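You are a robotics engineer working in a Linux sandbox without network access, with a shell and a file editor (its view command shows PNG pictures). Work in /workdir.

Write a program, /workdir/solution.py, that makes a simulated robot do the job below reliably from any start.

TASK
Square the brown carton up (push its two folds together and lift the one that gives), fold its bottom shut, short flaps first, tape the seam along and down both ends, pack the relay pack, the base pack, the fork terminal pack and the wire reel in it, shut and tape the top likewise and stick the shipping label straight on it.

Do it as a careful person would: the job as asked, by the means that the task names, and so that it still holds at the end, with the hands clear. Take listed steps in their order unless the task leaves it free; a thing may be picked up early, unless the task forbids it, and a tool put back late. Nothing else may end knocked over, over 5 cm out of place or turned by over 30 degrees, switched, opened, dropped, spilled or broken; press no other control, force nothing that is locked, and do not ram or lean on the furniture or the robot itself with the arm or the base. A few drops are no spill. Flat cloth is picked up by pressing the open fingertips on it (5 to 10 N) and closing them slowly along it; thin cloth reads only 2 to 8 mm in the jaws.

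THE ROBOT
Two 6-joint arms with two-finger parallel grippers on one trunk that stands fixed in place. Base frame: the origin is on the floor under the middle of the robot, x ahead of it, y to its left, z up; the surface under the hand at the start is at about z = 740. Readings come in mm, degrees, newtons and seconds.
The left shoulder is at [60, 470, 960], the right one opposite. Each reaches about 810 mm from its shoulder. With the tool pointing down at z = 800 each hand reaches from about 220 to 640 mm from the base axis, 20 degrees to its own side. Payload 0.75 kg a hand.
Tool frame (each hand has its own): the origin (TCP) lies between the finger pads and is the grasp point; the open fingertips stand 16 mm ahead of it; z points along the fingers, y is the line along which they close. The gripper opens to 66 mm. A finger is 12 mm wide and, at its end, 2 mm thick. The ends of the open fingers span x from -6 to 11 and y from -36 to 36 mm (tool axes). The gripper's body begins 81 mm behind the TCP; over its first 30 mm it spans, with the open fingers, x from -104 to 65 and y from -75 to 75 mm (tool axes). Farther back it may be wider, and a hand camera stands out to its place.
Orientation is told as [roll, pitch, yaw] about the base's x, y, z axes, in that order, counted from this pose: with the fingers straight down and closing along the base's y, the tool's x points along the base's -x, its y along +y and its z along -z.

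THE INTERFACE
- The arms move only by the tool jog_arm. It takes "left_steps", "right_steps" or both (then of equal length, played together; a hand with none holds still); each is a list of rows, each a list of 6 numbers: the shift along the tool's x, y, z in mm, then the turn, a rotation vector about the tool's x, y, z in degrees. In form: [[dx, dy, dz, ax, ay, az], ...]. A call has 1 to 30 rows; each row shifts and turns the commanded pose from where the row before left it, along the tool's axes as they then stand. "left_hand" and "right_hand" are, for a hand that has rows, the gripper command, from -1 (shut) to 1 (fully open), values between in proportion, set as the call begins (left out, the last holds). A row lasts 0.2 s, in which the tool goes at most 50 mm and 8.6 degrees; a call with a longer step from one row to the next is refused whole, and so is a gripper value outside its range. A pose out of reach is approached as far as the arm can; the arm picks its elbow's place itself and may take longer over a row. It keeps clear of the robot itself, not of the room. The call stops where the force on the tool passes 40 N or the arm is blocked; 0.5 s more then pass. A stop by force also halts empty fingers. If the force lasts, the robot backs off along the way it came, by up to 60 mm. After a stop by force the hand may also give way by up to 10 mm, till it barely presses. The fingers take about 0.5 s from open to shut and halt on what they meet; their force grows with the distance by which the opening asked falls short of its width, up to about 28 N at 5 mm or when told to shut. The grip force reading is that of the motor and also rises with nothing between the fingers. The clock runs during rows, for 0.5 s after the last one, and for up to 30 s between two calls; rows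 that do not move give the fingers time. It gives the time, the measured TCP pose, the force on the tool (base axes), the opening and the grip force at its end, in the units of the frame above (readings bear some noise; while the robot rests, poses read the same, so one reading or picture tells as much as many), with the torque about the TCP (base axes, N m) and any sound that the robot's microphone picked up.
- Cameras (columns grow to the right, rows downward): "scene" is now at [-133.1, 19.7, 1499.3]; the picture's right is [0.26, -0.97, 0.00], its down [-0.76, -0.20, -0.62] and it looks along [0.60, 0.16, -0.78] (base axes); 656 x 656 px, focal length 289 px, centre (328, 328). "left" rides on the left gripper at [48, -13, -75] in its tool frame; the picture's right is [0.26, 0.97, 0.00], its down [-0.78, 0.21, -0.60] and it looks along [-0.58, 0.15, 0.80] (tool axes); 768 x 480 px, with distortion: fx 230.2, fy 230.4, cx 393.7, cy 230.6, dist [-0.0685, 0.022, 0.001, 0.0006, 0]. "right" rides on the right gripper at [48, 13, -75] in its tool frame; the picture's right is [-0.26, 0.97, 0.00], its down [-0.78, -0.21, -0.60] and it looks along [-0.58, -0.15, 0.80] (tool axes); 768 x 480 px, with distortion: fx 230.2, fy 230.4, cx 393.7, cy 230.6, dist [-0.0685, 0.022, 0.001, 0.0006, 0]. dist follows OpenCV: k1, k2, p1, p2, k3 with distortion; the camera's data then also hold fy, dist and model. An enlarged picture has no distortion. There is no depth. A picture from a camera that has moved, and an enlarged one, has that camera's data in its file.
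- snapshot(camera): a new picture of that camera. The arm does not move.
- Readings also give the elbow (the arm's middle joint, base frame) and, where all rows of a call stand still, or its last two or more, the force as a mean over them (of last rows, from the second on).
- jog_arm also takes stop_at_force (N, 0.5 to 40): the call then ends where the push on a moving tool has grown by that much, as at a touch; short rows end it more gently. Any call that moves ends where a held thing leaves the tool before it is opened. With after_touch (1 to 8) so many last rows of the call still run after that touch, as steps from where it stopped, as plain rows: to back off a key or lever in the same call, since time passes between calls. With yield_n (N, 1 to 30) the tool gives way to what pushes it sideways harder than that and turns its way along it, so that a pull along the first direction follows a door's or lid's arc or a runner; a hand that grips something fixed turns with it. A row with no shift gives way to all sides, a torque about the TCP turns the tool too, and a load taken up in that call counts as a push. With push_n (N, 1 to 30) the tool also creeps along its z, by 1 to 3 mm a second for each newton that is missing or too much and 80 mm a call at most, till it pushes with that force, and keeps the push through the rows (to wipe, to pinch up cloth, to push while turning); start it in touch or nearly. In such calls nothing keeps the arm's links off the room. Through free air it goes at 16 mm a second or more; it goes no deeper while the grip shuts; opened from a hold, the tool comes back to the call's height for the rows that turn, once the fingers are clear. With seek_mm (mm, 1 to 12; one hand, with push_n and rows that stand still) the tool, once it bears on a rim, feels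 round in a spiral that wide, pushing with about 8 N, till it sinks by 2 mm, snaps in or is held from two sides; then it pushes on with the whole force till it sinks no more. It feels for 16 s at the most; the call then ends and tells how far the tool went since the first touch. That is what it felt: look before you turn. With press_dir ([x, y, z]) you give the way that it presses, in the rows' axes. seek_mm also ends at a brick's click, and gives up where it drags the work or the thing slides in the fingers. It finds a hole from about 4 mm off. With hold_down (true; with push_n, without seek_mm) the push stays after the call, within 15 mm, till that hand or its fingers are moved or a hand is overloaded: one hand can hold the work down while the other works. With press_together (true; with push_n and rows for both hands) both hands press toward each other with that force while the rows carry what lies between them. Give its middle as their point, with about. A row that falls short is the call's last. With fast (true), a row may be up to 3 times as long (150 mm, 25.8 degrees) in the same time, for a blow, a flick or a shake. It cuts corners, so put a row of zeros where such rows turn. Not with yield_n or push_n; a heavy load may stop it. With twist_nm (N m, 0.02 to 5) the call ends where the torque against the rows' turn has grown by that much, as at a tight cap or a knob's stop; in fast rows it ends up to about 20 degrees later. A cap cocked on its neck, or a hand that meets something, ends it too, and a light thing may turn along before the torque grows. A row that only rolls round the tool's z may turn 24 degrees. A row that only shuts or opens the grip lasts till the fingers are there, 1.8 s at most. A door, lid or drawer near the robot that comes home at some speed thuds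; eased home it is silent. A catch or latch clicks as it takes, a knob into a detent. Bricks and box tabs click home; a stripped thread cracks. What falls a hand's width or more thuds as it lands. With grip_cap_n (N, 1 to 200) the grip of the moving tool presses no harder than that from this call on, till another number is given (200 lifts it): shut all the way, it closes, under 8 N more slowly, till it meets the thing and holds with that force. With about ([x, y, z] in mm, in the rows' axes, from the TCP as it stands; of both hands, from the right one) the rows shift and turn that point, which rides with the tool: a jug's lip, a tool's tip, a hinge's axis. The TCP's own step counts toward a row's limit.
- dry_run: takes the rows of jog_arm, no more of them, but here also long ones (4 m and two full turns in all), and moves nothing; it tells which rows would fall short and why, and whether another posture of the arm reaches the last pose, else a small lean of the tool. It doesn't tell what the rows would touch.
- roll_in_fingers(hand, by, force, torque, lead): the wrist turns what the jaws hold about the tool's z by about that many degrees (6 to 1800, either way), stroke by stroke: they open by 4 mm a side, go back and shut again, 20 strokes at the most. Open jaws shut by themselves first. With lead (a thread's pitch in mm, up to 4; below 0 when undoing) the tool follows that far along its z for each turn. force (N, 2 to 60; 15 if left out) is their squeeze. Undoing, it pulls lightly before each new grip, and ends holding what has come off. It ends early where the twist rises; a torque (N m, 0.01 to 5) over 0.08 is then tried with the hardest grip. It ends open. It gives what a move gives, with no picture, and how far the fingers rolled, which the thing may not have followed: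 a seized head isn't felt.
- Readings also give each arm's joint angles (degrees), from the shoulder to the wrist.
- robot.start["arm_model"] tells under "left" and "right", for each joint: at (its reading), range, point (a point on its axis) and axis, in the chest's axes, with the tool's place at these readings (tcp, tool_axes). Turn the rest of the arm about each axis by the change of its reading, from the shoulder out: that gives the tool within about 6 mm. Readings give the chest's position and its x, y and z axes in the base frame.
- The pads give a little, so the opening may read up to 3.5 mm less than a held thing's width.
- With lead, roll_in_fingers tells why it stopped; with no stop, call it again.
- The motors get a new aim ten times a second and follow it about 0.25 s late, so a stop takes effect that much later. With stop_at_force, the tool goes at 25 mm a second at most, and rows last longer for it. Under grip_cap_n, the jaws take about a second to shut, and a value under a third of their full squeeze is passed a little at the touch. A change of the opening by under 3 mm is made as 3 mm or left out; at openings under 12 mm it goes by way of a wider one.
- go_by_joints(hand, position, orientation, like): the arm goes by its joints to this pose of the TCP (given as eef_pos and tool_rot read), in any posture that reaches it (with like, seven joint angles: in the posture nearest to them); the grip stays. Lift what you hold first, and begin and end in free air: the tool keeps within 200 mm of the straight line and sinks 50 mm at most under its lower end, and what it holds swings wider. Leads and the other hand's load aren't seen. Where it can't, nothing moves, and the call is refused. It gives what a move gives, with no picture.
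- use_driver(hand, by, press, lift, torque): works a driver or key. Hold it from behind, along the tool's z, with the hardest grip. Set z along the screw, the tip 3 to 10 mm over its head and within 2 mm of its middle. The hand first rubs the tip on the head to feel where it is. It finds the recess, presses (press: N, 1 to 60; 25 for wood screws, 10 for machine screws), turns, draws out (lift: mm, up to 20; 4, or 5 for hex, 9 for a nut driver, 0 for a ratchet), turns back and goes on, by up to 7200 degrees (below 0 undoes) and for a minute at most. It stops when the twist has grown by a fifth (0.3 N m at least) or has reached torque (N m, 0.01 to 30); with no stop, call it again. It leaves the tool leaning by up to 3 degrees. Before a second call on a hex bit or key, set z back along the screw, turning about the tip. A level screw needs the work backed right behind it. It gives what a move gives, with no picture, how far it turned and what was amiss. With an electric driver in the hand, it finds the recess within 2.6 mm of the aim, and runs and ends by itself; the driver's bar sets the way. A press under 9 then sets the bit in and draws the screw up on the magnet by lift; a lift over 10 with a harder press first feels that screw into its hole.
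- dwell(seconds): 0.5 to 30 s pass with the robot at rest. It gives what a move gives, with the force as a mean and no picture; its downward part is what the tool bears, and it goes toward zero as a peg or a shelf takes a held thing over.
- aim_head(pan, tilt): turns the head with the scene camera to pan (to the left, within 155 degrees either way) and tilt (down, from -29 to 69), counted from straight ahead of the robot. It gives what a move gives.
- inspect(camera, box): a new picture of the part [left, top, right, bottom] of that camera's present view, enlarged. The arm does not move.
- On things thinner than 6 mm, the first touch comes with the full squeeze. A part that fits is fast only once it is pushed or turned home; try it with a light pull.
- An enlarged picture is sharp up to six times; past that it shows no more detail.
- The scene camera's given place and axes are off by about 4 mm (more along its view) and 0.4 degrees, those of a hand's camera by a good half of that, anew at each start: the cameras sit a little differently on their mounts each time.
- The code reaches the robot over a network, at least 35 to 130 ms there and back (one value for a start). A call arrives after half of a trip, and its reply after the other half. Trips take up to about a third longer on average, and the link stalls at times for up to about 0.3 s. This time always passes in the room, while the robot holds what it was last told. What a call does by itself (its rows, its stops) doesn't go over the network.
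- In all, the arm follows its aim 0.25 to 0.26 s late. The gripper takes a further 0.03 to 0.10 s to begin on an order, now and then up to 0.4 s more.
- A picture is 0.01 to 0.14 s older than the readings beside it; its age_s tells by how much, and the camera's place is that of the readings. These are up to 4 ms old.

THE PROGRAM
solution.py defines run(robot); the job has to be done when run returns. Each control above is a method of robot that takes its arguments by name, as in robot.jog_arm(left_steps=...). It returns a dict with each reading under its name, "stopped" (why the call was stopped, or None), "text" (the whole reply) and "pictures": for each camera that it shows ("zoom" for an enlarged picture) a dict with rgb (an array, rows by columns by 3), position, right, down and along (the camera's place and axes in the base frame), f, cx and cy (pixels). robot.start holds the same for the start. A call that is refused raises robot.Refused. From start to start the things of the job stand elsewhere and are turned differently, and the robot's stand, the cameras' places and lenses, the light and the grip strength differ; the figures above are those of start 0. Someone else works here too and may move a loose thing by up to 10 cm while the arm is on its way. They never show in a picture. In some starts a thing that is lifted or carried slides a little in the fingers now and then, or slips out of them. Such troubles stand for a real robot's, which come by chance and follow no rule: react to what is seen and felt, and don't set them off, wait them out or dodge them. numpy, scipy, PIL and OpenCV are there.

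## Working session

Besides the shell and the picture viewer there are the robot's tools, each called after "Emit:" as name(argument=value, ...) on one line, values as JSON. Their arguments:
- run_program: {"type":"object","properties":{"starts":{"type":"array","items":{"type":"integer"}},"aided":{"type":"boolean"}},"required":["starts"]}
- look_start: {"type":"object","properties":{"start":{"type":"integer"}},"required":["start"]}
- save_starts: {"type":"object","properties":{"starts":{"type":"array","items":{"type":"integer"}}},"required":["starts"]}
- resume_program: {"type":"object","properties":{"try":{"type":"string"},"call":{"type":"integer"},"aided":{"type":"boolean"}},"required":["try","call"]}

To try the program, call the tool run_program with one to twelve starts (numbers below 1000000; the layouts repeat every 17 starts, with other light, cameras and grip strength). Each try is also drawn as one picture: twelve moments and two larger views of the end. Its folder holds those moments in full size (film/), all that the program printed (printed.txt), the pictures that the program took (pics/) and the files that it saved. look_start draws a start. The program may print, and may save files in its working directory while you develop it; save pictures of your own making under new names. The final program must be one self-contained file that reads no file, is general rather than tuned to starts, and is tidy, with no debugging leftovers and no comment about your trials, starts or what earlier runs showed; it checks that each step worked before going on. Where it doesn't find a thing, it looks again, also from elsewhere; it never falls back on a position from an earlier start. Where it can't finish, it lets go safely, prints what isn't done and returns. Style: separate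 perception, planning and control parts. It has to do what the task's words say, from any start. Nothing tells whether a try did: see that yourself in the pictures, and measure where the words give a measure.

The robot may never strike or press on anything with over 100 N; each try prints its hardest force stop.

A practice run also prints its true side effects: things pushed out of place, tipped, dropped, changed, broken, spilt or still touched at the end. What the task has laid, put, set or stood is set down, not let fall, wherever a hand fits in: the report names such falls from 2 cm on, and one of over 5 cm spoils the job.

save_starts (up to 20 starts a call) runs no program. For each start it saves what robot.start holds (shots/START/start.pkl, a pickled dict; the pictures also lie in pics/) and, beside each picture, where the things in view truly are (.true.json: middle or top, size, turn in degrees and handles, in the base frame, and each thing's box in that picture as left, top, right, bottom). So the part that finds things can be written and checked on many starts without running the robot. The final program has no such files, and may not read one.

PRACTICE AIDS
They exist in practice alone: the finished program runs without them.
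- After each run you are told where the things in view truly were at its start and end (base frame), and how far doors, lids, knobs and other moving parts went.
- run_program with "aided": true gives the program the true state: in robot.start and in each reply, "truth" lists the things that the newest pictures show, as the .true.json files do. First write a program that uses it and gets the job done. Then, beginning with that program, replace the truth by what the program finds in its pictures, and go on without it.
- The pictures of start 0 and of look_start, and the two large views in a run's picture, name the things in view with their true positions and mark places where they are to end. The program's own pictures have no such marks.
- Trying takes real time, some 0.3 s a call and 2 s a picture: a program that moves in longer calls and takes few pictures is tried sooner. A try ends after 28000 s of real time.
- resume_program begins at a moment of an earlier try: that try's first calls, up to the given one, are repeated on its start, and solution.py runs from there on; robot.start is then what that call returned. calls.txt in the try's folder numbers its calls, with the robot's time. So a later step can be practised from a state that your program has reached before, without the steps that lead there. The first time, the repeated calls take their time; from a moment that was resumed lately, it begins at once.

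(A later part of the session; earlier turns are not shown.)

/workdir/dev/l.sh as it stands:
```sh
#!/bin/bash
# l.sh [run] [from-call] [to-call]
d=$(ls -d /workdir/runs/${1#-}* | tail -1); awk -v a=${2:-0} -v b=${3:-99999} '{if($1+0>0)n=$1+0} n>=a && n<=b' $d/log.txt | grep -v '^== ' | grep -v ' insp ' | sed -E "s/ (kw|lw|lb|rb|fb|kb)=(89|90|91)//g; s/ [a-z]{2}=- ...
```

Emit:
run_program(starts=[111,131,136,105,122,110,130,140,141,142,143,145], aided=true)

```text
start 111: the program ran to its end; ended at 1451 s after 616 calls; force stops 0; side effects: none; picture: runs/105_start111/film.png
truly, at the start (base frame, mm): brown carton middle [319.0, -131.0, 742.0], turned -85.0 degrees; relay pack middle [319.0, 125.0, 759.0], turned 112.0 degrees; brown carton inside top [275.0, -135.0, 818.0], turned -85.0 degrees; base pack middle [349.0, 268.0, 757.0], turned -25.0 degrees; fork terminal pack middle [437.0, 69.0, 755.0], turned -109.0 degrees; wire reel middle [583.0, -3.0, 758.0], turned -156.0 degrees; shipping label middle [556.0, 141.0, 815.0], turned -88.0 degrees; label feeder middle [582.0, 142.0, 777.0], turned -88.0 degrees; brown carton back wall middle [333.0, -280.0, 751.0], turned to 178.0 degrees (shut 90.0, open 0.0); brown carton back top flap middle [422.0, -271.0, 751.0], turned to 0.0 degrees (shut 90.0, open 0.0); brown carton back bottom flap middle [245.0, -288.0, 751.0], turned to 0.0 degrees (shut 90.0, open 0.0); brown carton front top flap middle [407.0, -122.0, 742.0], turned to 0.0 degrees (shut 90.0, open 0.0); brown carton left wall middle [316.0, -96.0, 748.0], turned to 2.0 degrees (shut 90.0, open 0.0); brown carton left top flap middle [400.0, -88.0, 748.0], turned to 0.0 degrees (shut 90.0, open 0.0); brown carton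 front bottom flap middle [231.0, -139.0, 742.0], turned to 0.0 degrees (shut 90.0, open 0.0); brown carton left bottom flap middle [231.0, -104.0, 748.0], turned to 0.0 degrees (shut 90.0, open 0.0)
truly, at the end (base frame, mm): brown carton middle [307.0, -136.0, 792.0], turned 161.0 degrees; base pack middle [371.0, -85.0, 764.0], turned 161.0 degrees; fork terminal pack middle [343.0, -40.0, 797.0], turned 160.0 degrees; wire reel middle [479.0, 380.0, 758.0], turned -126.0 degrees; shipping label middle [345.0, -38.0, 845.0], turned -108.0 degrees; red tape gun middle [429.0, -565.0, 769.0], turned 25.0 degrees
truly, parts that move: brown carton back wall turns from 90 (shut) to 0 (open) degrees: 178 at the start, 45.2 to 178 on the way, 90.2 at the end; brown carton back top flap turns from 90 (shut) to 0 (open) degrees: 0 at the start, -73.9 to 90.5 on the way, 90.3 at the end; brown carton back bottom flap turns from 90 (shut) to 0 (open) degrees: 0 at the start, -1.4 to 90.7 on the way, 90 at the end; brown carton front top flap turns from 90 (shut) to 0 (open) degrees: 0 at the start, -74.7 to 90.5 on the way, 90.3 at the end; brown carton left wall turns from 90 (shut) to 0 (open) degrees: 2 at the start, 2 to 134.8 on the way, 89.8 at the end; brown carton left top flap turns from 90 (shut) to 0 (open) degrees: 0 at the start, 0 to 138.6 on the way, 90 at the end; brown carton front bottom flap turns from 90 (shut) to 0 (open) degrees: 0 at the start, 0 to 90.7 on the way, 90 at the end; brown carton left bottom flap turns from 90 (shut) to 0 (open) degrees: 0 at the start, 0 to 145.6 on the way, 89.7 at the end
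setback 88 the base pack is not between the fingers make_room:1978 take_item:1964 take:1736
DONE
0:0, 1:82,92,104,118,132,149,162, 2:168,177, 3:178,205, 4:206,218, 5:219,239, 6:240,253, 7:254, 8:269,322, 9:325, 10:337,357, 11:358,371, 12:373,386, 13:388,401, 14:403, 15:414,430, 16:431,444, 17:445, 18:464,519,581, 19:584, 20:605, end 616 2219s

start 131: the program ran to its end; ended at 1312 s after 559 calls; force stops 0; side effects: none; picture: runs/105_start131/film.png
truly, at the start (base frame, mm): brown carton middle [362.0, -249.0, 742.0], turned -81.0 degrees; relay pack middle [332.0, -56.0, 759.0], turned -85.0 degrees; brown carton inside top [318.0, -256.0, 818.0], turned -81.0 degrees; base pack middle [356.0, 39.0, 757.0], turned -93.0 degrees; fork terminal pack middle [455.0, -35.0, 755.0], turned -87.0 degrees; wire reel middle [327.0, 144.0, 758.0], turned 130.0 degrees; shipping label middle [527.0, 74.0, 815.0], turned -89.0 degrees; brown carton left wall middle [357.0, -215.0, 748.0], turned to 2.0 degrees (shut 90.0, open 0.0); brown carton left bottom flap middle [273.0, -227.0, 748.0], turned to 0.0 degrees (shut 90.0, open 0.0); brown carton back wall middle [384.0, -397.0, 751.0], turned to 178.0 degrees (shut 90.0, open 0.0); brown carton back bottom flap middle [296.0, -411.0, 751.0], turned to 0.0 degrees (shut 90.0, open 0.0); label feeder middle [553.0, 74.0, 777.0], turned -89.0 degrees; brown carton left top flap middle [440.0, -202.0, 748.0], turned to 0.0 degrees (shut 90.0, open 0.0); brown carton back top flap middle [472.0, -384.0, 751.0], turned to 0.0 degrees (shut 90.0, open 0.0); brown carton front bottom flap middle [274.0, -263.0, 742.0], turned to 0.0 degrees (shut 90.0, open 0.0); brown carton front top flap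 middle [450.0, -236.0, 742.0], turned to 0.0 degrees (shut 90.0, open 0.0)
truly, at the end (base frame, mm): brown carton middle [313.0, -133.0, 792.0], turned 161.0 degrees; relay pack middle [307.0, -62.0, 765.0], turned 164.0 degrees; base pack middle [375.0, -85.0, 765.0], turned 163.0 degrees; fork terminal pack middle [345.0, -39.0, 796.0], turned -19.0 degrees; wire reel middle [321.0, -98.0, 800.0], turned 22.0 degrees; shipping label middle [348.0, -35.0, 845.0], turned -109.0 degrees; red tape gun middle [445.0, -628.0, 769.0], turned -8.0 degrees
truly, parts that move: brown carton left wall turns from 90 (shut) to 0 (open) degrees: 2 at the start, 2 to 135 on the way, 90.1 at the end; brown carton left bottom flap turns from 90 (shut) to 0 (open) degrees: 0 at the start, 0 to 146.5 on the way, 89.7 at the end; brown carton back wall turns from 90 (shut) to 0 (open) degrees: 178 at the start, 45 to 178 on the way, 89.9 at the end; brown carton back bottom flap turns from 90 (shut) to 0 (open) degrees: 0 at the start, -1.3 to 90.6 on the way, 90 at the end; brown carton left top flap turns from 90 (shut) to 0 (open) degrees: 0 at the start, -0.3 to 138.7 on the way, 90 at the end; brown carton back top flap turns from 90 (shut) to 0 (open) degrees: 0 at the start, -73.3 to 89.9 on the way, 89.9 at the end; brown carton front bottom flap turns from 90 (shut) to 0 (open) degrees: 0 at the start, -3.8 to 90.6 on the way, 90 at the end; brown carton front top flap turns from 90 (shut) to 0 (open) degrees: 0 at the start, -72.7 to 90.4 on the way, 90.3 at the end
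DONE
0:0, 1:80,91,103,116,134,148, 2:154,162,172, 3:173,200, 4:201,213, 5:214,234, 6:235,248, 7:249, 8:264,317, 9:320, 10:333,353, 11:354,369, 12:371,387, 13:389,405, 14:407,422, 15:424,440, 16:441,455, 17:456, 18:471,526, 19:529, 20:548, end 559 1945s

start 136: the program ran to its end; ended at 1234 s after 536 calls; force stops 0; side effects: none; picture: runs/105_start136/film.png
truly, at the start (base frame, mm): brown carton middle [361.0, -85.0, 742.0], turned -67.0 degrees; relay pack middle [320.0, 122.0, 759.0], turned -98.0 degrees; brown carton inside top [320.0, -102.0, 818.0], turned -67.0 degrees; base pack middle [352.0, 351.0, 757.0], turned 74.0 degrees; fork terminal pack middle [435.0, 147.0, 755.0], turned -51.0 degrees; wire reel middle [389.0, 238.0, 758.0], turned 102.0 degrees; shipping label middle [569.0, 158.0, 815.0], turned -100.0 degrees; brown carton left wall middle [348.0, -52.0, 748.0], turned to 2.0 degrees (shut 90.0, open 0.0); brown carton left bottom flap middle [269.0, -85.0, 748.0], turned to 0.0 degrees (shut 90.0, open 0.0); brown carton front bottom flap middle [279.0, -119.0, 742.0], turned to 0.0 degrees (shut 90.0, open 0.0); brown carton left top flap middle [426.0, -20.0, 748.0], turned to 0.0 degrees (shut 90.0, open 0.0); brown carton front top flap middle [443.0, -51.0, 742.0], turned to 0.0 degrees (shut 90.0, open 0.0); brown carton back wall middle [419.0, -223.0, 751.0], turned to 178.0 degrees (shut 90.0, open 0.0); brown carton back bottom flap middle [336.0, -257.0, 751.0], turned to 0.0 degrees (shut 90.0, open 0.0); brown carton back top flap middle [501.0, -189.0, 751.0], turned to 0.0 degrees (shut 90.0, open 0.0); label feeder middle [595.0, 153.0, 777.0], turned -100.0 degrees
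truly, at the end (base frame, mm): brown carton middle [306.0, -126.0, 792.0], turned 161.0 degrees; base pack middle [364.0, -76.0, 765.0], turned -18.0 degrees; fork terminal pack middle [334.0, -34.0, 796.0], turned 161.0 degrees; wire reel middle [332.0, -87.0, 805.0], turned -18.0 degrees; shipping label middle [341.0, -30.0, 845.0], turned -109.0 degrees; red tape gun middle [462.0, -498.0, 769.0], turned 9.0 degrees
truly, parts that move: brown carton left wall turns from 90 (shut) to 0 (open) degrees: 2 at the start, 2 to 135 on the way, 89.1 at the end; brown carton left bottom flap turns from 90 (shut) to 0 (open) degrees: 0 at the start, 0 to 144.2 on the way, 89.7 at the end; brown carton front bottom flap turns from 90 (shut) to 0 (open) degrees: 0 at the start, -1.4 to 90.4 on the way, 90 at the end; brown carton left top flap turns from 90 (shut) to 0 (open) degrees: 0 at the start, -0.1 to 138.9 on the way, 90 at the end; brown carton front top flap turns from 90 (shut) to 0 (open) degrees: 0 at the start, -72.5 to 90.4 on the way, 90.3 at the end; brown carton back wall turns from 90 (shut) to 0 (open) degrees: 178 at the start, 45 to 178 on the way, 90.9 at the end; brown carton back bottom flap turns from 90 (shut) to 0 (open) degrees: 0 at the start, -1.4 to 90.3 on the way, 90 at the end; brown carton back top flap turns from 90 (shut) to 0 (open) degrees: 0 at the start, -73 to 90.3 on the way, 90.3 at the end
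DONE
0:0, 1:82,94,106,118, 2:124,135, 3:136,165, 4:166,177, 5:178,198, 6:199,212, 7:213, 8:228,286, 9:289, 10:304,324, 11:325,341, 12:343,359, 13:361,374, 14:376,391, 15:401,417, 16:418,431, 17:432, 18:448,503, 19:506, 20:525, end 536 1899s

start 105: the program ran to its end; ended at 1367 s after 580 calls; force stops 0; side effects: none; picture: runs/105_start105/film.png
truly, at the start (base frame, mm): brown carton middle [380.0, -163.0, 742.0], turned -78.0 degrees; relay pack middle [371.0, 99.0, 759.0], turned 137.0 degrees; brown carton inside top [336.0, -173.0, 818.0], turned -78.0 degrees; base pack middle [404.0, 235.0, 757.0], turned -19.0 degrees; fork terminal pack middle [476.0, 25.0, 755.0], turned -6.0 degrees; wire reel middle [504.0, 302.0, 758.0], turned -151.0 degrees; shipping label middle [600.0, 140.0, 815.0], turned -70.0 degrees; brown carton left bottom flap middle [289.0, -147.0, 748.0], turned to 0.0 degrees (shut 90.0, open 0.0); brown carton left wall middle [373.0, -129.0, 748.0], turned to 2.0 degrees (shut 90.0, open 0.0); brown carton front bottom flap middle [293.0, -182.0, 742.0], turned to 0.0 degrees (shut 90.0, open 0.0); brown carton left top flap middle [456.0, -111.0, 748.0], turned to 0.0 degrees (shut 90.0, open 0.0); brown carton front top flap middle [467.0, -145.0, 742.0], turned to 0.0 degrees (shut 90.0, open 0.0); brown carton back bottom flap middle [324.0, -328.0, 751.0], turned to 0.0 degrees (shut 90.0, open 0.0); brown carton back wall middle [411.0, -310.0, 751.0], turned to 178.0 degrees (shut 90.0, open 0.0); brown carton back top flap middle [498.0, -292.0, 751.0], turned to 0.0 degrees (shut 90.0, open 0.0); label feeder middle [624.0, 149.0, 777.0], turned -70.0 degrees
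truly, at the end (base frame, mm): brown carton middle [347.0, -132.0, 792.0], turned 160.0 degrees; relay pack middle [345.0, -55.0, 765.0], turned -18.0 degrees; base pack middle [409.0, -80.0, 765.0], turned 160.0 degrees; fork terminal pack middle [384.0, -31.0, 796.0], turned -19.0 degrees; wire reel middle [356.0, -96.0, 800.0], turned 98.0 degrees; shipping label middle [384.0, -31.0, 845.0], turned -110.0 degrees; red tape gun middle [533.0, -513.0, 769.0], turned -9.0 degrees
truly, parts that move: brown carton left bottom flap turns from 90 (shut) to 0 (open) degrees: 0 at the start, 0 to 145.9 on the way, 89.7 at the end; brown carton left wall turns from 90 (shut) to 0 (open) degrees: 2 at the start, 2 to 135 on the way, 89.4 at the end; brown carton front bottom flap turns from 90 (shut) to 0 (open) degrees: 0 at the start, -1.5 to 90.6 on the way, 90 at the end; brown carton left top flap turns from 90 (shut) to 0 (open) degrees: 0 at the start, -0.5 to 138.9 on the way, 91.2 at the end; brown carton front top flap turns from 90 (shut) to 0 (open) degrees: 0 at the start, -74.1 to 90.5 on the way, 90.4 at the end; brown carton back bottom flap turns from 90 (shut) to 0 (open) degrees: 0 at the start, -1.4 to 90.5 on the way, 90 at the end; brown carton back wall turns from 90 (shut) to 0 (open) degrees: 178 at the start, 45 to 178 on the way, 90.6 at the end; brown carton back top flap turns from 90 (shut) to 0 (open) degrees: 0 at the start, -73.4 to 90.5 on the way, 90.4 at the end
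setback 113 the relay pack was moved make_room:1978 take_item:1962
DONE
0:0, 1:82,94,106,117,132,143, 2:149,156,165,174, 3:175,201, 4:202,215, 5:216,236, 6:237,250, 7:251, 8:267,321, 9:324, 10:337,357,373, 11:374,390, 12:392,409, 13:411,429, 14:431,446, 15:448,464, 16:465,478, 17:479, 18:494,546, 19:549, 20:569, end 580 1952s

start 122: the program ran to its end; ended at 1434 s after 627 calls; force stops 0; side effects: none; picture: runs/105_start122/film.png
truly, at the start (base frame, mm): brown carton middle [380.0, -163.0, 742.0], turned -78.0 degrees; relay pack middle [371.0, 99.0, 759.0], turned 137.0 degrees; brown carton inside top [336.0, -173.0, 818.0], turned -78.0 degrees; base pack middle [404.0, 235.0, 757.0], turned -19.0 degrees; fork terminal pack middle [476.0, 25.0, 755.0], turned -6.0 degrees; wire reel middle [504.0, 302.0, 758.0], turned -151.0 degrees; shipping label middle [600.0, 140.0, 815.0], turned -70.0 degrees; brown carton left wall middle [373.0, -129.0, 748.0], turned to 2.0 degrees (shut 90.0, open 0.0); brown carton left bottom flap middle [289.0, -147.0, 748.0], turned to 0.0 degrees (shut 90.0, open 0.0); brown carton front bottom flap middle [293.0, -182.0, 742.0], turned to 0.0 degrees (shut 90.0, open 0.0); brown carton left top flap middle [456.0, -111.0, 748.0], turned to 0.0 degrees (shut 90.0, open 0.0); brown carton front top flap middle [467.0, -145.0, 742.0], turned to 0.0 degrees (shut 90.0, open 0.0); brown carton back wall middle [411.0, -310.0, 751.0], turned to 178.0 degrees (shut 90.0, open 0.0); brown carton back bottom flap middle [324.0, -329.0, 751.0], turned to 0.0 degrees (shut 90.0, open 0.0); brown carton back top flap middle [498.0, -292.0, 751.0], turned to 0.0 degrees (shut 90.0, open 0.0); carton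 leaflet middle [764.0, -186.0, 873.0], turned -106.0 degrees
truly, at the end (base frame, mm): brown carton middle [348.0, -131.0, 792.0], turned 161.0 degrees; relay pack middle [346.0, -51.0, 765.0], turned -16.0 degrees; base pack middle [410.0, -81.0, 765.0], turned 163.0 degrees; fork terminal pack middle [383.0, -31.0, 796.0], turned -21.0 degrees; wire reel middle [356.0, -96.0, 800.0], turned 98.0 degrees; shipping label middle [380.0, -30.0, 845.0], turned -108.0 degrees; red tape gun middle [535.0, -516.0, 769.0], turned -8.0 degrees
truly, parts that move: brown carton left wall turns from 90 (shut) to 0 (open) degrees: 2 at the start, 2 to 135 on the way, 89.9 at the end; brown carton left bottom flap turns from 90 (shut) to 0 (open) degrees: 0 at the start, 0 to 147.6 on the way, 89.7 at the end; brown carton front bottom flap turns from 90 (shut) to 0 (open) degrees: 0 at the start, -1.3 to 90.5 on the way, 90 at the end; brown carton left top flap turns from 90 (shut) to 0 (open) degrees: 0 at the start, -1.2 to 138.8 on the way, 90 at the end; brown carton front top flap turns from 90 (shut) to 0 (open) degrees: 0 at the start, -72.7 to 90.4 on the way, 90.2 at the end; brown carton back wall turns from 90 (shut) to 0 (open) degrees: 178 at the start, 45 to 178 on the way, 90.1 at the end; brown carton back bottom flap turns from 90 (shut) to 0 (open) degrees: 0 at the start, -1.3 to 90.4 on the way, 90 at the end; brown carton back top flap turns from 90 (shut) to 0 (open) degrees: 0 at the start, -71.6 to 90.3 on the way, 90.3 at the end
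setback 386 the fork terminal pack was moved pack:2289 take_item:1962
DONE
0:0, 1:82,94,106,118,133, 2:139,147,158, 3:159,184, 4:185,198, 5:199,219, 6:220,234, 7:235, 8:251,307, 9:310, 10:323,343, 11:344,357, 12:359,374, 13:376,390,404, 14:406,424, 15:426,442, 16:443,457, 17:458, 18:473,532,592, 19:595, 20:616, end 627 2166s

start 110: the program ran to its end; ended at 1390 s after 597 calls; force stops 0; side effects: none; picture: runs/105_start110/film.png
truly, at the start (base frame, mm): brown carton middle [481.0, -288.0, 742.0], turned -61.0 degrees; relay pack middle [367.0, -64.0, 759.0], turned -46.0 degrees; brown carton inside top [442.0, -309.0, 818.0], turned -61.0 degrees; base pack middle [334.0, 59.0, 757.0], turned 152.0 degrees; fork terminal pack middle [491.0, -82.0, 755.0], turned -110.0 degrees; wire reel middle [426.0, 81.0, 758.0], turned -173.0 degrees; shipping label middle [606.0, -61.0, 815.0], turned -92.0 degrees; brown carton left bottom flap middle [390.0, -298.0, 748.0], turned to 0.0 degrees (shut 90.0, open 0.0); brown carton front bottom flap middle [403.0, -331.0, 742.0], turned to 0.0 degrees (shut 90.0, open 0.0); brown carton left wall middle [464.0, -257.0, 748.0], turned to 2.0 degrees (shut 90.0, open 0.0); brown carton back bottom flap middle [475.0, -462.0, 751.0], turned to 0.0 degrees (shut 90.0, open 0.0); brown carton left top flap middle [539.0, -216.0, 748.0], turned to 0.0 degrees (shut 90.0, open 0.0); brown carton back wall middle [553.0, -419.0, 751.0], turned to 178.0 degrees (shut 90.0, open 0.0); brown carton front top flap middle [559.0, -245.0, 742.0], turned to 0.0 degrees (shut 90.0, open 0.0); brown carton back top flap middle [631.0, -376.0, 751.0], turned to -0.0 degrees (shut 90.0, open 0.0); red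 tape gun middle [510.0, -655.0, 769.0], turned 13.0 degrees
truly, at the end (base frame, mm): brown carton middle [335.0, -160.0, 792.0], turned 155.0 degrees; fork terminal pack middle [384.0, -65.0, 797.0], turned -24.0 degrees; wire reel middle [346.0, -125.0, 800.0], turned 75.0 degrees; shipping label middle [379.0, -62.0, 845.0], turned -114.0 degrees; red tape gun middle [505.0, -657.0, 769.0], turned 12.0 degrees
truly, parts that move: brown carton left bottom flap turns from 90 (shut) to 0 (open) degrees: 0 at the start, 0 to 143.4 on the way, 89.7 at the end; brown carton front bottom flap turns from 90 (shut) to 0 (open) degrees: 0 at the start, 0 to 90.4 on the way, 90 at the end; brown carton left wall turns from 90 (shut) to 0 (open) degrees: 2 at the start, 2 to 135 on the way, 89.2 at the end; brown carton back bottom flap turns from 90 (shut) to 0 (open) degrees: 0 at the start, -1.1 to 90.3 on the way, 90 at the end; brown carton left top flap turns from 90 (shut) to 0 (open) degrees: 0 at the start, 0 to 139 on the way, 90 at the end; brown carton back wall turns from 90 (shut) to 0 (open) degrees: 178 at the start, 45 to 178 on the way, 90.8 at the end; brown carton front top flap turns from 90 (shut) to 0 (open) degrees: 0 at the start, -70.7 to 90.3 on the way, 90.2 at the end; brown carton back top flap turns from 90 (shut) to 0 (open) degrees: -0 at the start, -72.5 to 90.3 on the way, 90.3 at the end
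setback 113 something slipped from the fingers make_room:1979 move:1667 follow:1637
setback 158 something slipped from the fingers make_room:1979 move:1667 follow:1637
DONE
0:0, 1:80,92,106,117,132,149,162,174, 2:180,188,198, 3:199,226, 4:227,238, 5:239,259, 6:260,273, 7:274, 8:290,349, 9:352, 10:365,385, 11:386,403, 12:405,422, 13:424,441, 14:443,462, 15:464,480, 16:481,494, 17:495, 18:512,566, 19:569, 20:586, end 597 2035s

start 130: the program ran to its end; ended at 1272 s after 559 calls; force stops 0; side effects: none; picture: runs/105_start130/film.png
truly, at the start (base frame, mm): brown carton middle [383.0, -163.0, 742.0], turned -88.0 degrees; relay pack middle [385.0, 180.0, 759.0], turned -170.0 degrees; brown carton inside top [338.0, -165.0, 818.0], turned -88.0 degrees; base pack middle [305.0, 193.0, 757.0], turned -1.0 degrees; fork terminal pack middle [342.0, 51.0, 755.0], turned -112.0 degrees; wire reel middle [492.0, 17.0, 758.0], turned 99.0 degrees; shipping label middle [509.0, 136.0, 815.0], turned -75.0 degrees; brown carton left bottom flap middle [297.0, -131.0, 748.0], turned to 0.0 degrees (shut 90.0, open 0.0); brown carton front bottom flap middle [294.0, -166.0, 742.0], turned to 0.0 degrees (shut 90.0, open 0.0); brown carton left wall middle [382.0, -128.0, 748.0], turned to 2.0 degrees (shut 90.0, open 0.0); brown carton back bottom flap middle [298.0, -316.0, 751.0], turned to 0.0 degrees (shut 90.0, open 0.0); brown carton left top flap middle [467.0, -126.0, 748.0], turned to 0.0 degrees (shut 90.0, open 0.0); label feeder middle [534.0, 143.0, 777.0], turned -75.0 degrees; brown carton front top flap middle [472.0, -161.0, 742.0], turned to 0.0 degrees (shut 90.0, open 0.0); brown carton back wall middle [387.0, -313.0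, 751.0], turned to 178.0 degrees (shut 90.0, open 0.0); brown carton back top flap middle [476.0, -310.0, 751.0], turned to 0.0 degrees (shut 90.0, open 0.0)
truly, at the end (base frame, mm): brown carton middle [304.0, -136.0, 792.0], turned 161.0 degrees; relay pack middle [301.0, -61.0, 765.0], turned -17.0 degrees; base pack middle [372.0, -80.0, 764.0], turned 163.0 degrees; wire reel middle [563.0, 312.0, 758.0], turned -171.0 degrees; shipping label middle [340.0, -32.0, 845.0], turned -108.0 degrees; red tape gun middle [515.0, -606.0, 769.0], turned 13.0 degrees
truly, parts that move: brown carton left bottom flap turns from 90 (shut) to 0 (open) degrees: 0 at the start, 0 to 145.8 on the way, 89.7 at the end; brown carton front bottom flap turns from 90 (shut) to 0 (open) degrees: 0 at the start, -0.8 to 90.4 on the way, 90 at the end; brown carton left wall turns from 90 (shut) to 0 (open) degrees: 2 at the start, 2 to 135 on the way, 90.3 at the end; brown carton back bottom flap turns from 90 (shut) to 0 (open) degrees: 0 at the start, -0.8 to 90.4 on the way, 90 at the end; brown carton left top flap turns from 90 (shut) to 0 (open) degrees: 0 at the start, -1.5 to 138.8 on the way, 91.1 at the end; brown carton front top flap turns from 90 (shut) to 0 (open) degrees: 0 at the start, -73.1 to 90.5 on the way, 90.4 at the end; brown carton back wall turns from 90 (shut) to 0 (open) degrees: 178 at the start, 45 to 178 on the way, 89.7 at the end; brown carton back top flap turns from 90 (shut) to 0 (open) degrees: 0 at the start, -73.6 to 90.5 on the way, 90.4 at the end
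setback 353 the relay pack was moved pack:2289 take_item:1962
DONE
0:0, 1:82,93,107,119,134, 2:140,147,157, 3:158,185, 4:186,198, 5:199,220, 6:221,235, 7:236, 8:252,310, 9:313, 10:325,345, 11:346,357,373, 12:375,389, 13:391,406, 14:408, 15:419,435, 16:436,449, 17:450, 18:466,528, 19:531, 20:548, end 559 2016s

start 140: the program ran to its end; ended at 1444 s after 613 calls; force stops 0; side effects: none; picture: runs/105_start140/film.png
truly, at the start (base frame, mm): brown carton middle [414.0, -238.0, 742.0], turned -99.0 degrees; relay pack middle [636.0, -118.0, 759.0], turned 175.0 degrees; brown carton inside top [370.0, -230.0, 818.0], turned -99.0 degrees; base pack middle [348.0, 24.0, 757.0], turned -43.0 degrees; fork terminal pack middle [461.0, -66.0, 755.0], turned -109.0 degrees; wire reel middle [461.0, 164.0, 758.0], turned -27.0 degrees; shipping label middle [587.0, 10.0, 815.0], turned -91.0 degrees; brown carton back wall middle [389.0, -385.0, 751.0], turned to 178.0 degrees (shut 90.0, open 0.0); brown carton back top flap middle [477.0, -400.0, 751.0], turned to 0.0 degrees (shut 90.0, open 0.0); brown carton back bottom flap middle [301.0, -371.0, 751.0], turned to 0.0 degrees (shut 90.0, open 0.0); brown carton front top flap middle [501.0, -252.0, 742.0], turned to 0.0 degrees (shut 90.0, open 0.0); brown carton left wall middle [419.0, -203.0, 748.0], turned to 2.0 degrees (shut 90.0, open 0.0); brown carton front bottom flap middle [326.0, -223.0, 742.0], turned to 0.0 degrees (shut 90.0, open 0.0); brown carton left top flap middle [503.0, -217.0, 748.0], turned to 0.0 degrees (shut 90.0, open 0.0); brown carton left bottom flap middle [336.0, -189.0, 748.0], turned to 0.0 degrees (shut 90.0, open 0.0); red tape gun middle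 [570.0, -647.0, 769.0], turned -1.0 degrees
truly, at the end (base frame, mm): brown carton middle [349.0, -133.0, 792.0], turned 160.0 degrees; relay pack middle [347.0, -59.0, 765.0], turned 161.0 degrees; fork terminal pack middle [388.0, -35.0, 797.0], turned 162.0 degrees; wire reel middle [358.0, -94.0, 800.0], turned 15.0 degrees; shipping label middle [383.0, -33.0, 845.0], turned -110.0 degrees
truly, parts that move: brown carton back wall turns from 90 (shut) to 0 (open) degrees: 178 at the start, 45 to 178 on the way, 90.9 at the end; brown carton back top flap turns from 90 (shut) to 0 (open) degrees: 0 at the start, -72.3 to 90.3 on the way, 90.3 at the end; brown carton back bottom flap turns from 90 (shut) to 0 (open) degrees: 0 at the start, -1.4 to 90.3 on the way, 90 at the end; brown carton front top flap turns from 90 (shut) to 0 (open) degrees: 0 at the start, -71.8 to 90.3 on the way, 90.3 at the end; brown carton left wall turns from 90 (shut) to 0 (open) degrees: 2 at the start, 2 to 135 on the way, 89.1 at the end; brown carton front bottom flap turns from 90 (shut) to 0 (open) degrees: 0 at the start, -1.4 to 90.4 on the way, 90 at the end; brown carton left top flap turns from 90 (shut) to 0 (open) degrees: 0 at the start, -0.7 to 138.8 on the way, 90 at the end; brown carton left bottom flap turns from 90 (shut) to 0 (open) degrees: 0 at the start, 0 to 146 on the way, 89.7 at the end
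setback 138 something slipped from the fingers make_room:1979 move:1667 follow:1637
setback 151 something slipped from the fingers make_room:1979 move:1667 follow:1637
setback 451 the wire reel is not between the fingers pack:2289 take_item:1964 take:1736
DONE
0:0, 1:80,91,103,116,130,142,155,168,182, 2:188,196,206, 3:207,233, 4:234,247, 5:248,268, 6:269,283, 7:284, 8:300,356, 9:359, 10:373,393, 11:394,408, 12:410,425, 13:427,442, 14:444,455,473, 15:475,491, 16:492,505, 17:506, 18:521,580, 19:583, 20:602, end 613 2084s

start 141: the program ran to its end; ended at 832 s after 444 calls; force stops 0; side effects: none; picture: runs/105_start141/film.png
truly, at the start (base frame, mm): brown carton middle [371.0, -149.0, 742.0], turned -62.0 degrees; relay pack middle [320.0, 43.0, 759.0], turned -92.0 degrees; brown carton inside top [331.0, -170.0, 818.0], turned -62.0 degrees; base pack middle [367.0, 136.0, 757.0], turned 168.0 degrees; fork terminal pack middle [442.0, 239.0, 755.0], turned 129.0 degrees; wire reel middle [551.0, 165.0, 758.0], turned -110.0 degrees; shipping label middle [545.0, 12.0, 815.0], turned -111.0 degrees; brown carton left wall middle [355.0, -118.0, 748.0], turned to 2.0 degrees (shut 90.0, open 0.0); brown carton left bottom flap middle [279.0, -158.0, 748.0], turned to 0.0 degrees (shut 90.0, open 0.0); brown carton front bottom flap middle [292.0, -190.0, 742.0], turned to 0.0 degrees (shut 90.0, open 0.0); brown carton left top flap middle [430.0, -79.0, 748.0], turned to 0.0 degrees (shut 90.0, open 0.0); brown carton front top flap middle [450.0, -108.0, 742.0], turned to 0.0 degrees (shut 90.0, open 0.0); brown carton back wall middle [440.0, -282.0, 751.0], turned to 178.0 degrees (shut 90.0, open 0.0); brown carton back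 bottom flap middle [361.0, -323.0, 751.0], turned to 0.0 degrees (shut 90.0, open 0.0); label feeder middle [569.0, 3.0, 777.0], turned -111.0 degrees; brown carton back top flap middle [519.0, -241.0, 751.0], turned to 0.0 degrees (shut 90.0, open 0.0)
truly, at the end (base frame, mm): brown carton middle [319.0, -84.0, 792.0], turned 177.0 degrees; relay pack middle [536.0, 308.0, 759.0], turned -90.0 degrees; brown carton inside top [324.0, -8.0, 748.0], turned 177.0 degrees; base pack middle [436.0, 308.0, 757.0], turned 89.0 degrees; fork terminal pack middle [272.0, 311.0, 755.0], turned 89.0 degrees; wire reel middle [350.0, 313.0, 758.0], turned -110.0 degrees; shipping label middle [545.0, 12.0, 815.0], turned -111.0 degrees; red tape gun middle [414.0, -620.0, 769.0], turned 8.0 degrees
truly, parts that move: brown carton left wall turns from 90 (shut) to 0 (open) degrees: 2 at the start, 2 to 135 on the way, 90 at the end; brown carton left bottom flap turns from 90 (shut) to 0 (open) degrees: 0 at the start, 0 to 147 on the way, 90 at the end; brown carton front bottom flap turns from 90 (shut) to 0 (open) degrees: 0 at the start, -1.5 to 90.4 on the way, 90.3 at the end; brown carton left top flap turns from 90 (shut) to 0 (open) degrees: 0 at the start, 0 to 0 on the way, -0 at the end; brown carton front top flap turns from 90 (shut) to 0 (open) degrees: 0 at the start, -0.3 to 6.5 on the way, 1.5 at the end; brown carton back wall turns from 90 (shut) to 0 (open) degrees: 178 at the start, 45 to 178 on the way, 90 at the end; brown carton back bottom flap turns from 90 (shut) to 0 (open) degrees: 0 at the start, -1.5 to 90.3 on the way, 90.3 at the end; brown carton back top flap turns from 90 (shut) to 0 (open) degrees: 0 at the start, -1.2 to 1.3 on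 the way, 1.3 at the end
setback 89 the fork terminal pack is not between the fingers make_room:1978 take_item:1964 take:1736
setback 262 the lying carton is not seen as expected stand_carton_up:2095 persist:1907 persist:1902
setback 406 the carton is not seen as expected spread_flaps:2261 see_carton:2059 carton:1854
setback 424 the carton is not seen as expected spread_flaps:2261 see_carton:2059 carton:1854
setback 434 the carton is not seen as expected spread_flaps:2261 see_carton:2059 carton:1854
setback 444 the carton is not seen as expected spread_flaps:2261 see_carton:2059 carton:1854
GAVE UP spreading the top flaps 
0:0, 1:82,93,106,120,133,145, 2:151,162,173, 3:174,200, 4:201,213,262, 5:263,280, 6:281,295, 7:296, 8:312,370, 9:373, 10:396,414,424,434, end 444 1226s

start 142: the program ran to its end; ended at 381 s after 203 calls; force stops 0; side effects: none; picture: runs/105_start142/film.png
truly, at the start (base frame, mm): relay pack middle [360.0, 25.0, 759.0], turned 49.0 degrees; brown carton inside top [458.0, -202.0, 818.0], turned -120.0 degrees; base pack middle [394.0, 216.0, 757.0], turned 76.0 degrees; fork terminal pack middle [479.0, 27.0, 755.0], turned 42.0 degrees; wire reel middle [345.0, -131.0, 758.0], turned 85.0 degrees; shipping label middle [596.0, 54.0, 815.0], turned -84.0 degrees; brown carton front bottom flap middle [420.0, -180.0, 742.0], turned to 0.0 degrees (shut 90.0, open 0.0); brown carton left bottom flap middle [440.0, -152.0, 748.0], turned to 0.0 degrees (shut 90.0, open 0.0); brown carton back bottom flap middle [345.0, -311.0, 751.0], turned to 0.0 degrees (shut 90.0, open 0.0); brown carton left wall middle [514.0, -194.0, 748.0], turned to 2.0 degrees (shut 90.0, open 0.0); brown carton back wall middle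 [422.0, -355.0, 751.0], turned to 178.0 degrees (shut 90.0, open 0.0); brown carton left top flap middle [588.0, -236.0, 748.0], turned to 0.0 degrees (shut 90.0, open 0.0); brown carton front top flap middle [574.0, -268.0, 742.0], turned to 0.0 degrees (shut 90.0, open 0.0); brown carton back top flap middle [500.0, -399.0, 751.0], turned to 0.0 degrees (shut 90.0, open 0.0); label feeder middle [622.0, 56.0, 777.0], turned -84.0 degrees
truly, at the end (base frame, mm): brown carton middle [433.0, -41.0, 742.0], turned -132.0 degrees; relay pack middle [516.0, 314.0, 759.0], turned 90.0 degrees; brown carton inside top [400.0, -11.0, 818.0], turned -132.0 degrees; base pack middle [328.0, 315.0, 757.0], turned 90.0 degrees; fork terminal pack middle [419.0, 310.0, 755.0], turned 90.0 degrees; wire reel middle [588.0, 245.0, 758.0], turned 115.0 degrees; shipping label middle [596.0, 54.0, 815.0], turned -84.0 degrees; brown carton back wall middle [334.0, -153.0, 751.0], turned to 178.0 degrees (shut 90.0, open 0.0); brown carton left wall middle [457.0, -14.0, 748.0], turned to 2.0 degrees (shut 90.0, open 0.0); brown carton back bottom flap middle [267.0, -94.0, 751.0], turned to 0.0 degrees (shut 90.0, open 0.0); brown carton back top flap middle [400.0, -212.0, 751.0], turned to 0.0 degrees (shut 90.0, open 0.0); brown carton right wall middle [310.0, -179.0, 744.0], turned to 2.0 degrees (shut 90.0, open 0.0); brown carton front bottom flap middle [367.0, 18.0, 742.0], turned to 0.0 degrees (shut 90.0, open 0.0); brown carton front top flap middle [500.0, -99.0, 742.0], turned to 0.0 degrees (shut 90.0, open 0.0); brown carton left bottom flap middle [393.0, 42.0, 748.0], turned to 0.0 degrees (shut 90.0, open 0.0); brown carton left top flap middle [520.0, -71.0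, 748.0], turned to 0.0 degrees (shut 90.0, open 0.0)
truly, parts that move: brown carton front bottom flap turns from 90 (shut) to 0 (open) degrees: 0 at the start, 0 to 0 on the way, 0 at the end; brown carton left bottom flap turns from 90 (shut) to 0 (open) degrees: 0 at the start, 0 to 0 on the way, 0 at the end; brown carton back bottom flap turns from 90 (shut) to 0 (open) degrees: 0 at the start, 0 to 0 on the way, 0 at the end; brown carton left wall turns from 90 (shut) to 0 (open) degrees: 2 at the start, 2 to 2 on the way, 2 at the end; brown carton back wall turns from 90 (shut) to 0 (open) degrees: 178 at the start, 178 to 178 on the way, 178 at the end; brown carton left top flap turns from 90 (shut) to 0 (open) degrees: 0 at the start, 0 to 0 on the way, 0 at the end; brown carton front top flap turns from 90 (shut) to 0 (open) degrees: 0 at the start, 0 to 0 on the way, 0 at the end; brown carton back top flap turns from 90 (shut) to 0 (open) degrees: 0 at the start, 0 to 0 on the way, 0 at the end
GAVE UP drawing the carton to the middle it did not come out right
0:0, 1:80,92,104,116,130, 2:136,144,154,164,174,184,194, end 203 502s

start 143: the program ran to its end; ended at 940 s after 426 calls; force stops 0; side effects: none; picture: runs/105_start143/film.png
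truly, at the start (base frame, mm): brown carton middle [325.0, -124.0, 742.0], turned -88.0 degrees; relay pack middle [383.0, 140.0, 759.0], turned 131.0 degrees; brown carton inside top [280.0, -126.0, 818.0], turned -88.0 degrees; base pack middle [336.0, 267.0, 757.0], turned 167.0 degrees; fork terminal pack middle [437.0, 27.0, 755.0], turned 140.0 degrees; wire reel middle [543.0, 228.0, 758.0], turned 165.0 degrees; shipping label middle [563.0, 89.0, 815.0], turned -82.0 degrees; brown carton front top flap middle [414.0, -121.0, 742.0], turned to 0.0 degrees (shut 90.0, open 0.0); brown carton left top flap middle [408.0, -86.0, 748.0], turned to 0.0 degrees (shut 90.0, open 0.0); brown carton left wall middle [324.0, -89.0, 748.0], turned to 2.0 degrees (shut 90.0, open 0.0); brown carton back top flap middle [419.0, -271.0, 751.0], turned to 0.0 degrees (shut 90.0, open 0.0); brown carton back wall middle [331.0, -274.0, 751.0], turned to 178.0 degrees (shut 90.0, open 0.0); brown carton left bottom flap middle [239.0, -92.0, 748.0], turned to 0.0 degrees (shut 90.0, open 0.0); brown carton front bottom flap middle [236.0, -128.0, 742.0], turned to 0.0 degrees (shut 90.0, open 0.0); brown carton back bottom flap middle [242.0, -277.0, 751.0], turned to 0.0 degrees (shut 90.0, open 0.0); label feeder middle [588.0, 92.0, 777.0], turned -82.0 degrees
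truly, at the end (base frame, mm): brown carton middle [320.0, -78.0, 792.0], turned 177.0 degrees; relay pack middle [434.0, 387.0, 759.0], turned 90.0 degrees; brown carton inside top [324.0, -2.0, 748.0], turned 177.0 degrees; base pack middle [279.0, 318.0, 757.0], turned 89.0 degrees; fork terminal pack middle [507.0, 311.0, 755.0], turned 90.0 degrees; wire reel middle [365.0, 317.0, 758.0], turned 166.0 degrees; shipping label middle [563.0, 89.0, 815.0], turned -82.0 degrees; red tape gun middle [436.0, -511.0, 769.0], turned -7.0 degrees
truly, parts that move: brown carton front top flap turns from 90 (shut) to 0 (open) degrees: 0 at the start, -0.5 to 5.1 on the way, 0.3 at the end; brown carton left top flap turns from 90 (shut) to 0 (open) degrees: 0 at the start, 0 to 0 on the way, 0 at the end; brown carton left wall turns from 90 (shut) to 0 (open) degrees: 2 at the start, 2 to 135 on the way, 90.2 at the end; brown carton back top flap turns from 90 (shut) to 0 (open) degrees: 0 at the start, -0.5 to 2 on the way, 1.3 at the end; brown carton back wall turns from 90 (shut) to 0 (open) degrees: 178 at the start, 45 to 178 on the way, 89.8 at the end; brown carton left bottom flap turns from 90 (shut) to 0 (open) degrees: 0 at the start, 0 to 145.5 on the way, 90 at the end; brown carton front bottom flap turns from 90 (shut) to 0 (open) degrees: 0 at the start, -0.3 to 90.3 on the way, 90.2 at the end; brown carton back bottom flap turns from 90 (shut) to 0 (open) degrees: 0 at the start, -0.5 to 90.3 on the way, 90.3 at the end
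setback 388 the carton is not seen as expected turn_over:2258 see_carton:2059 carton:1854
setback 406 the carton is not seen as expected turn_over:2258 see_carton:2059 carton:1854
setback 416 the carton is not seen as expected turn_over:2258 see_carton:2059 carton:1854
setback 426 the carton is not seen as expected turn_over:2258 see_carton:2059 carton:1854
GAVE UP turning the carton over the carton is not seen as expected
0:0, 1:82,94,109,121,136, 2:142,152, 3:153,178, 4:179,190, 5:191,212, 6:213,227, 7:228, 8:244,298,363, 9:366,396,406,416, end 426 1375s

start 145: the program ran to its end; ended at 1386 s after 574 calls; force stops 0; side effects: none; picture: runs/105_start145/film.png
truly, at the start (base frame, mm): brown carton middle [319.0, -131.0, 742.0], turned -85.0 degrees; relay pack middle [319.0, 125.0, 759.0], turned 112.0 degrees; brown carton inside top [275.0, -135.0, 818.0], turned -85.0 degrees; base pack middle [349.0, 268.0, 757.0], turned -25.0 degrees; fork terminal pack middle [437.0, 69.0, 755.0], turned -109.0 degrees; wire reel middle [583.0, -3.0, 758.0], turned -156.0 degrees; shipping label middle [556.0, 141.0, 815.0], turned -88.0 degrees; brown carton back wall middle [333.0, -280.0, 751.0], turned to 178.0 degrees (shut 90.0, open 0.0); brown carton back top flap middle [422.0, -271.0, 751.0], turned to 0.0 degrees (shut 90.0, open 0.0); brown carton front top flap middle [407.0, -122.0, 742.0], turned to 0.0 degrees (shut 90.0, open 0.0); brown carton left wall middle [316.0, -96.0, 748.0], turned to 2.0 degrees (shut 90.0, open 0.0); brown carton left top flap middle [400.0, -88.0, 748.0], turned to 0.0 degrees (shut 90.0, open 0.0); brown carton back bottom flap middle [245.0, -288.0, 751.0], turned to 0.0 degrees (shut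 90.0, open 0.0); brown carton front bottom flap middle [231.0, -139.0, 742.0], turned to 0.0 degrees (shut 90.0, open 0.0); brown carton left bottom flap middle [231.0, -104.0, 748.0], turned to 0.0 degrees (shut 90.0, open 0.0); label feeder middle [582.0, 142.0, 777.0], turned -88.0 degrees
truly, at the end (base frame, mm): brown carton middle [307.0, -132.0, 792.0], turned 161.0 degrees; base pack middle [371.0, -81.0, 764.0], turned 161.0 degrees; fork terminal pack middle [342.0, -35.0, 797.0], turned 161.0 degrees; wire reel middle [476.0, 381.0, 758.0], turned -132.0 degrees; shipping label middle [343.0, -31.0, 845.0], turned -108.0 degrees; red tape gun middle [437.0, -563.0, 769.0], turned 25.0 degrees
truly, parts that move: brown carton back wall turns from 90 (shut) to 0 (open) degrees: 178 at the start, 45 to 178 on the way, 90.2 at the end; brown carton back top flap turns from 90 (shut) to 0 (open) degrees: 0 at the start, -74.1 to 90.4 on the way, 90.3 at the end; brown carton front top flap turns from 90 (shut) to 0 (open) degrees: 0 at the start, -74.2 to 90.4 on the way, 90.3 at the end; brown carton left wall turns from 90 (shut) to 0 (open) degrees: 2 at the start, 2 to 135 on the way, 89.8 at the end; brown carton left top flap turns from 90 (shut) to 0 (open) degrees: 0 at the start, -0.2 to 138.7 on the way, 90.2 at the end; brown carton back bottom flap turns from 90 (shut) to 0 (open) degrees: 0 at the start, -1.4 to 90.6 on the way, 90 at the end; brown carton front bottom flap turns from 90 (shut) to 0 (open) degrees: 0 at the start, -1.4 to 90.6 on the way, 90 at the end; brown carton left bottom flap turns from 90 (shut) to 0 (open) degrees: 0 at the start, 0 to 147.6 on the way, 89.7 at the end
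setback 116 something slipped from the fingers make_room:1979 move:1667 follow:1637
setback 384 the base pack is not between the fingers pack:2289 take_item:1964 take:1736
DONE
0:0, 1:82,93,105,120,133,147,161, 2:167,176, 3:177,205, 4:206,217, 5:218,238, 6:239,253, 7:254, 8:269,322, 9:325, 10:337,357, 11:358,374, 12:376,388,405, 13:407,421, 14:423, 15:434,450, 16:451,464, 17:465, 18:481,540, 19:543, 20:563, end 574 2002s
```

```bash
cd /workdir; cat src/55_eyes.py; bash dev/l.sh 105_start111 400 416; bash dev/l.sh 105_start130 405 420
```

```text
class Eyes:
    """Takes the pictures in which things are found, and looks again from elsewhere where one is missed."""

    WHOLE_TABLE = block((200, 760), (-820, 520), (TABLE,))

    def __init__(self, robot):
        self.robot = robot
        self.near_edge = 0

    def overview(self):
        return self.robot.look("scene", self.WHOLE_TABLE)

    def close_up(self, pose, shape, margin, camera="scene"):
        points = place(pose, np.reshape(shape, (-1, 3)))
        return self.robot.look(camera, points[:, None] + block((-margin, margin), (-margin, margin), (0,)))

    def find(self, fit, spot, expected):
        """Fits a thing where it is expected, else where it is spotted, at last with the head turned."""
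        def look():
            if expected is not None:
                with contextlib.suppress(Setback):
                    return fit(expected)
            return fit(spot(self.overview()))

        with contextlib.suppress(Setback):
            return look()
        with self.robot.head_turned():
            return look()

    def item_near(self, name, carton, pose, camera="scene"):
        around = carton if carton and carton.holds(pose) else None
        return fit_item(self.close_up(pose, 20 * Z, 85, camera), ITEMS[name], pose, around)

    def item(self, name, gun, carton=None, expected=None):
        known = shape_of(*place(gun, GUN), *(carton.bodies() if carton else ()))
        return self.find(functools.partial(self.item_near, name, carton),
                         lambda view: spot_item(view, ITEMS[name], known), expected)

    def is_item_at(self, name, carton, pose, hand):
        """A hand over an item may hide it from the scene camera, but then sees it with its own."""
        for camera, slack in (("scene", 3), (hand, 12)):
            with contextlib.suppress(Setback):
                if is_same_place(ITEMS[name], self.item_near(name, carton, pose, camera).pose, pose, slack):
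                    return True
        return False

    def fed_label(self, expected=None):
        return self.find(lambda pose: fit_fed_label(self.close_up(pose, FEEDER, 55), pose), spot_feeder, expected)

    def lying_gun(self, expected=None):
        return self.find(lambda pose: fit_lying_gun(self.close_up(pose, GUN, 50), pose), spot_gun, expected)

    def sleeve(self, expected=None):
        def fit(rough):
            return fit_sleeve(self.close_up(rough.pose, sleeve_shape(rough.rise), 60), rough, self.near_edge)

        return self.find(fit, lambda view: spot_sleeve(view, self.near_edge), expected)

    def bench(self, sleeve):
        bench = find_bench(self.overview(), place(sleeve.pose, FLAT_CARTON))
        self.near_edge = bench.near
        return bench

    def view_of(self, carton):
        return self.close_up(np.eye(4), carton.bodies(), 60)

    def carton(self, expected):
        return self.find(lambda rough: fit_carton(self.view_of(rough), rough, self.near_edge),
                         lambda view: spot_carton(view, expected, self.near_edge), expected)

    def is_label_fed(self, label):
        spots = place(label, block(range(0, 50, 2), range(-30, 31, 2), (FEEDER_HEIGHT,)))
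        return colour_share(self.close_up(label, FEEDER, 55), "white", spots) > 0.4


400 t942 jog_ pack:2298  l[323  32  97] o54 ft=-43 kt=-43
401 t945 jog_ pack:2299  l[320 229 215] o54 ft=-43 kt=-43
   fit carton [324.5   3.4   2.9  90.   -0.1 -43.1   0.  -45.1] 0.66 1.00
   fit red pack [322.6  29.3  92. ] 0.85 0.91
   fit carton [324.6   3.4   2.9  90.   -0.1 -43.1   0.  -45.2] 0.66 1.00
   fit reel [448.8 363.1  -2. ] 0.23 0.27
407 t949 aim_ find_item:1952  C[327 -72 792] y-177 t90 kt=-43
408 t949 snap find_item:1952  C[327 -72 792] y-177 t90 kt=-43 taken
   fit reel [448.7 361.9   1.2] 0.23 0.26
   fit reel [448.6 362.2  -4.3] 0.29 0.33
412 t951 aim_ find_item:1952  C[327 -72 792] y-177 t90 kt=-43
413 t951 snap find_item:1952  C[327 -72 792] y-177 t90 kt=-43 taken
   fit carton [324.4   3.4   2.9  90.   -0.1 -43.1   0.  -45.2] 0.66 1.00
416 t954 jog_ carry_by_flaps:2076  l[320 229 216] o54 r[ 336 -509  361] o55 C[327 -72 792] y-177 t90 kt=-43
405 t914 jog_ pack:2298  l[324  33  96] o54 ft=-42 kt=-42
406 t917 jog_ pack:2299  l[323 232 215] o54 ft=-42 kt=-42
   fit carton [319.1   5.6  -5.1  89.2  -0.5 -41.7   0.  -42.3] 0.65 0.99
   fit red pack [323.7  35.8  81.5] 0.41 0.82
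   fit carton [318.9   5.7  -5.1  89.1  -0.6 -41.6   0.  -42.3] 0.65 0.99
   fit reel [523.1 284.1  -1.4] 0.31 0.33
   fit reel [522.9 284.2  -5.3] 0.29 0.32
413 t921 aim_ find_item:1952  ft=-42 kt=-42
414 t921 snap find_item:1952  C[311 -75 792] y174 t90 kt=-42 taken
   fit reel [525.5 301.1  -2.6] 0.32 0.35
417 t923 aim_ find_item:1952  C[311 -75 792] y174 t90 kt=-42
418 t923 snap find_item:1952  C[311 -75 792] y174 t90 kt=-42 taken
   fit carton [319.    5.7  -5.1  89.2  -0.5 -41.7   0.  -42.4] 0.65 0.99
```

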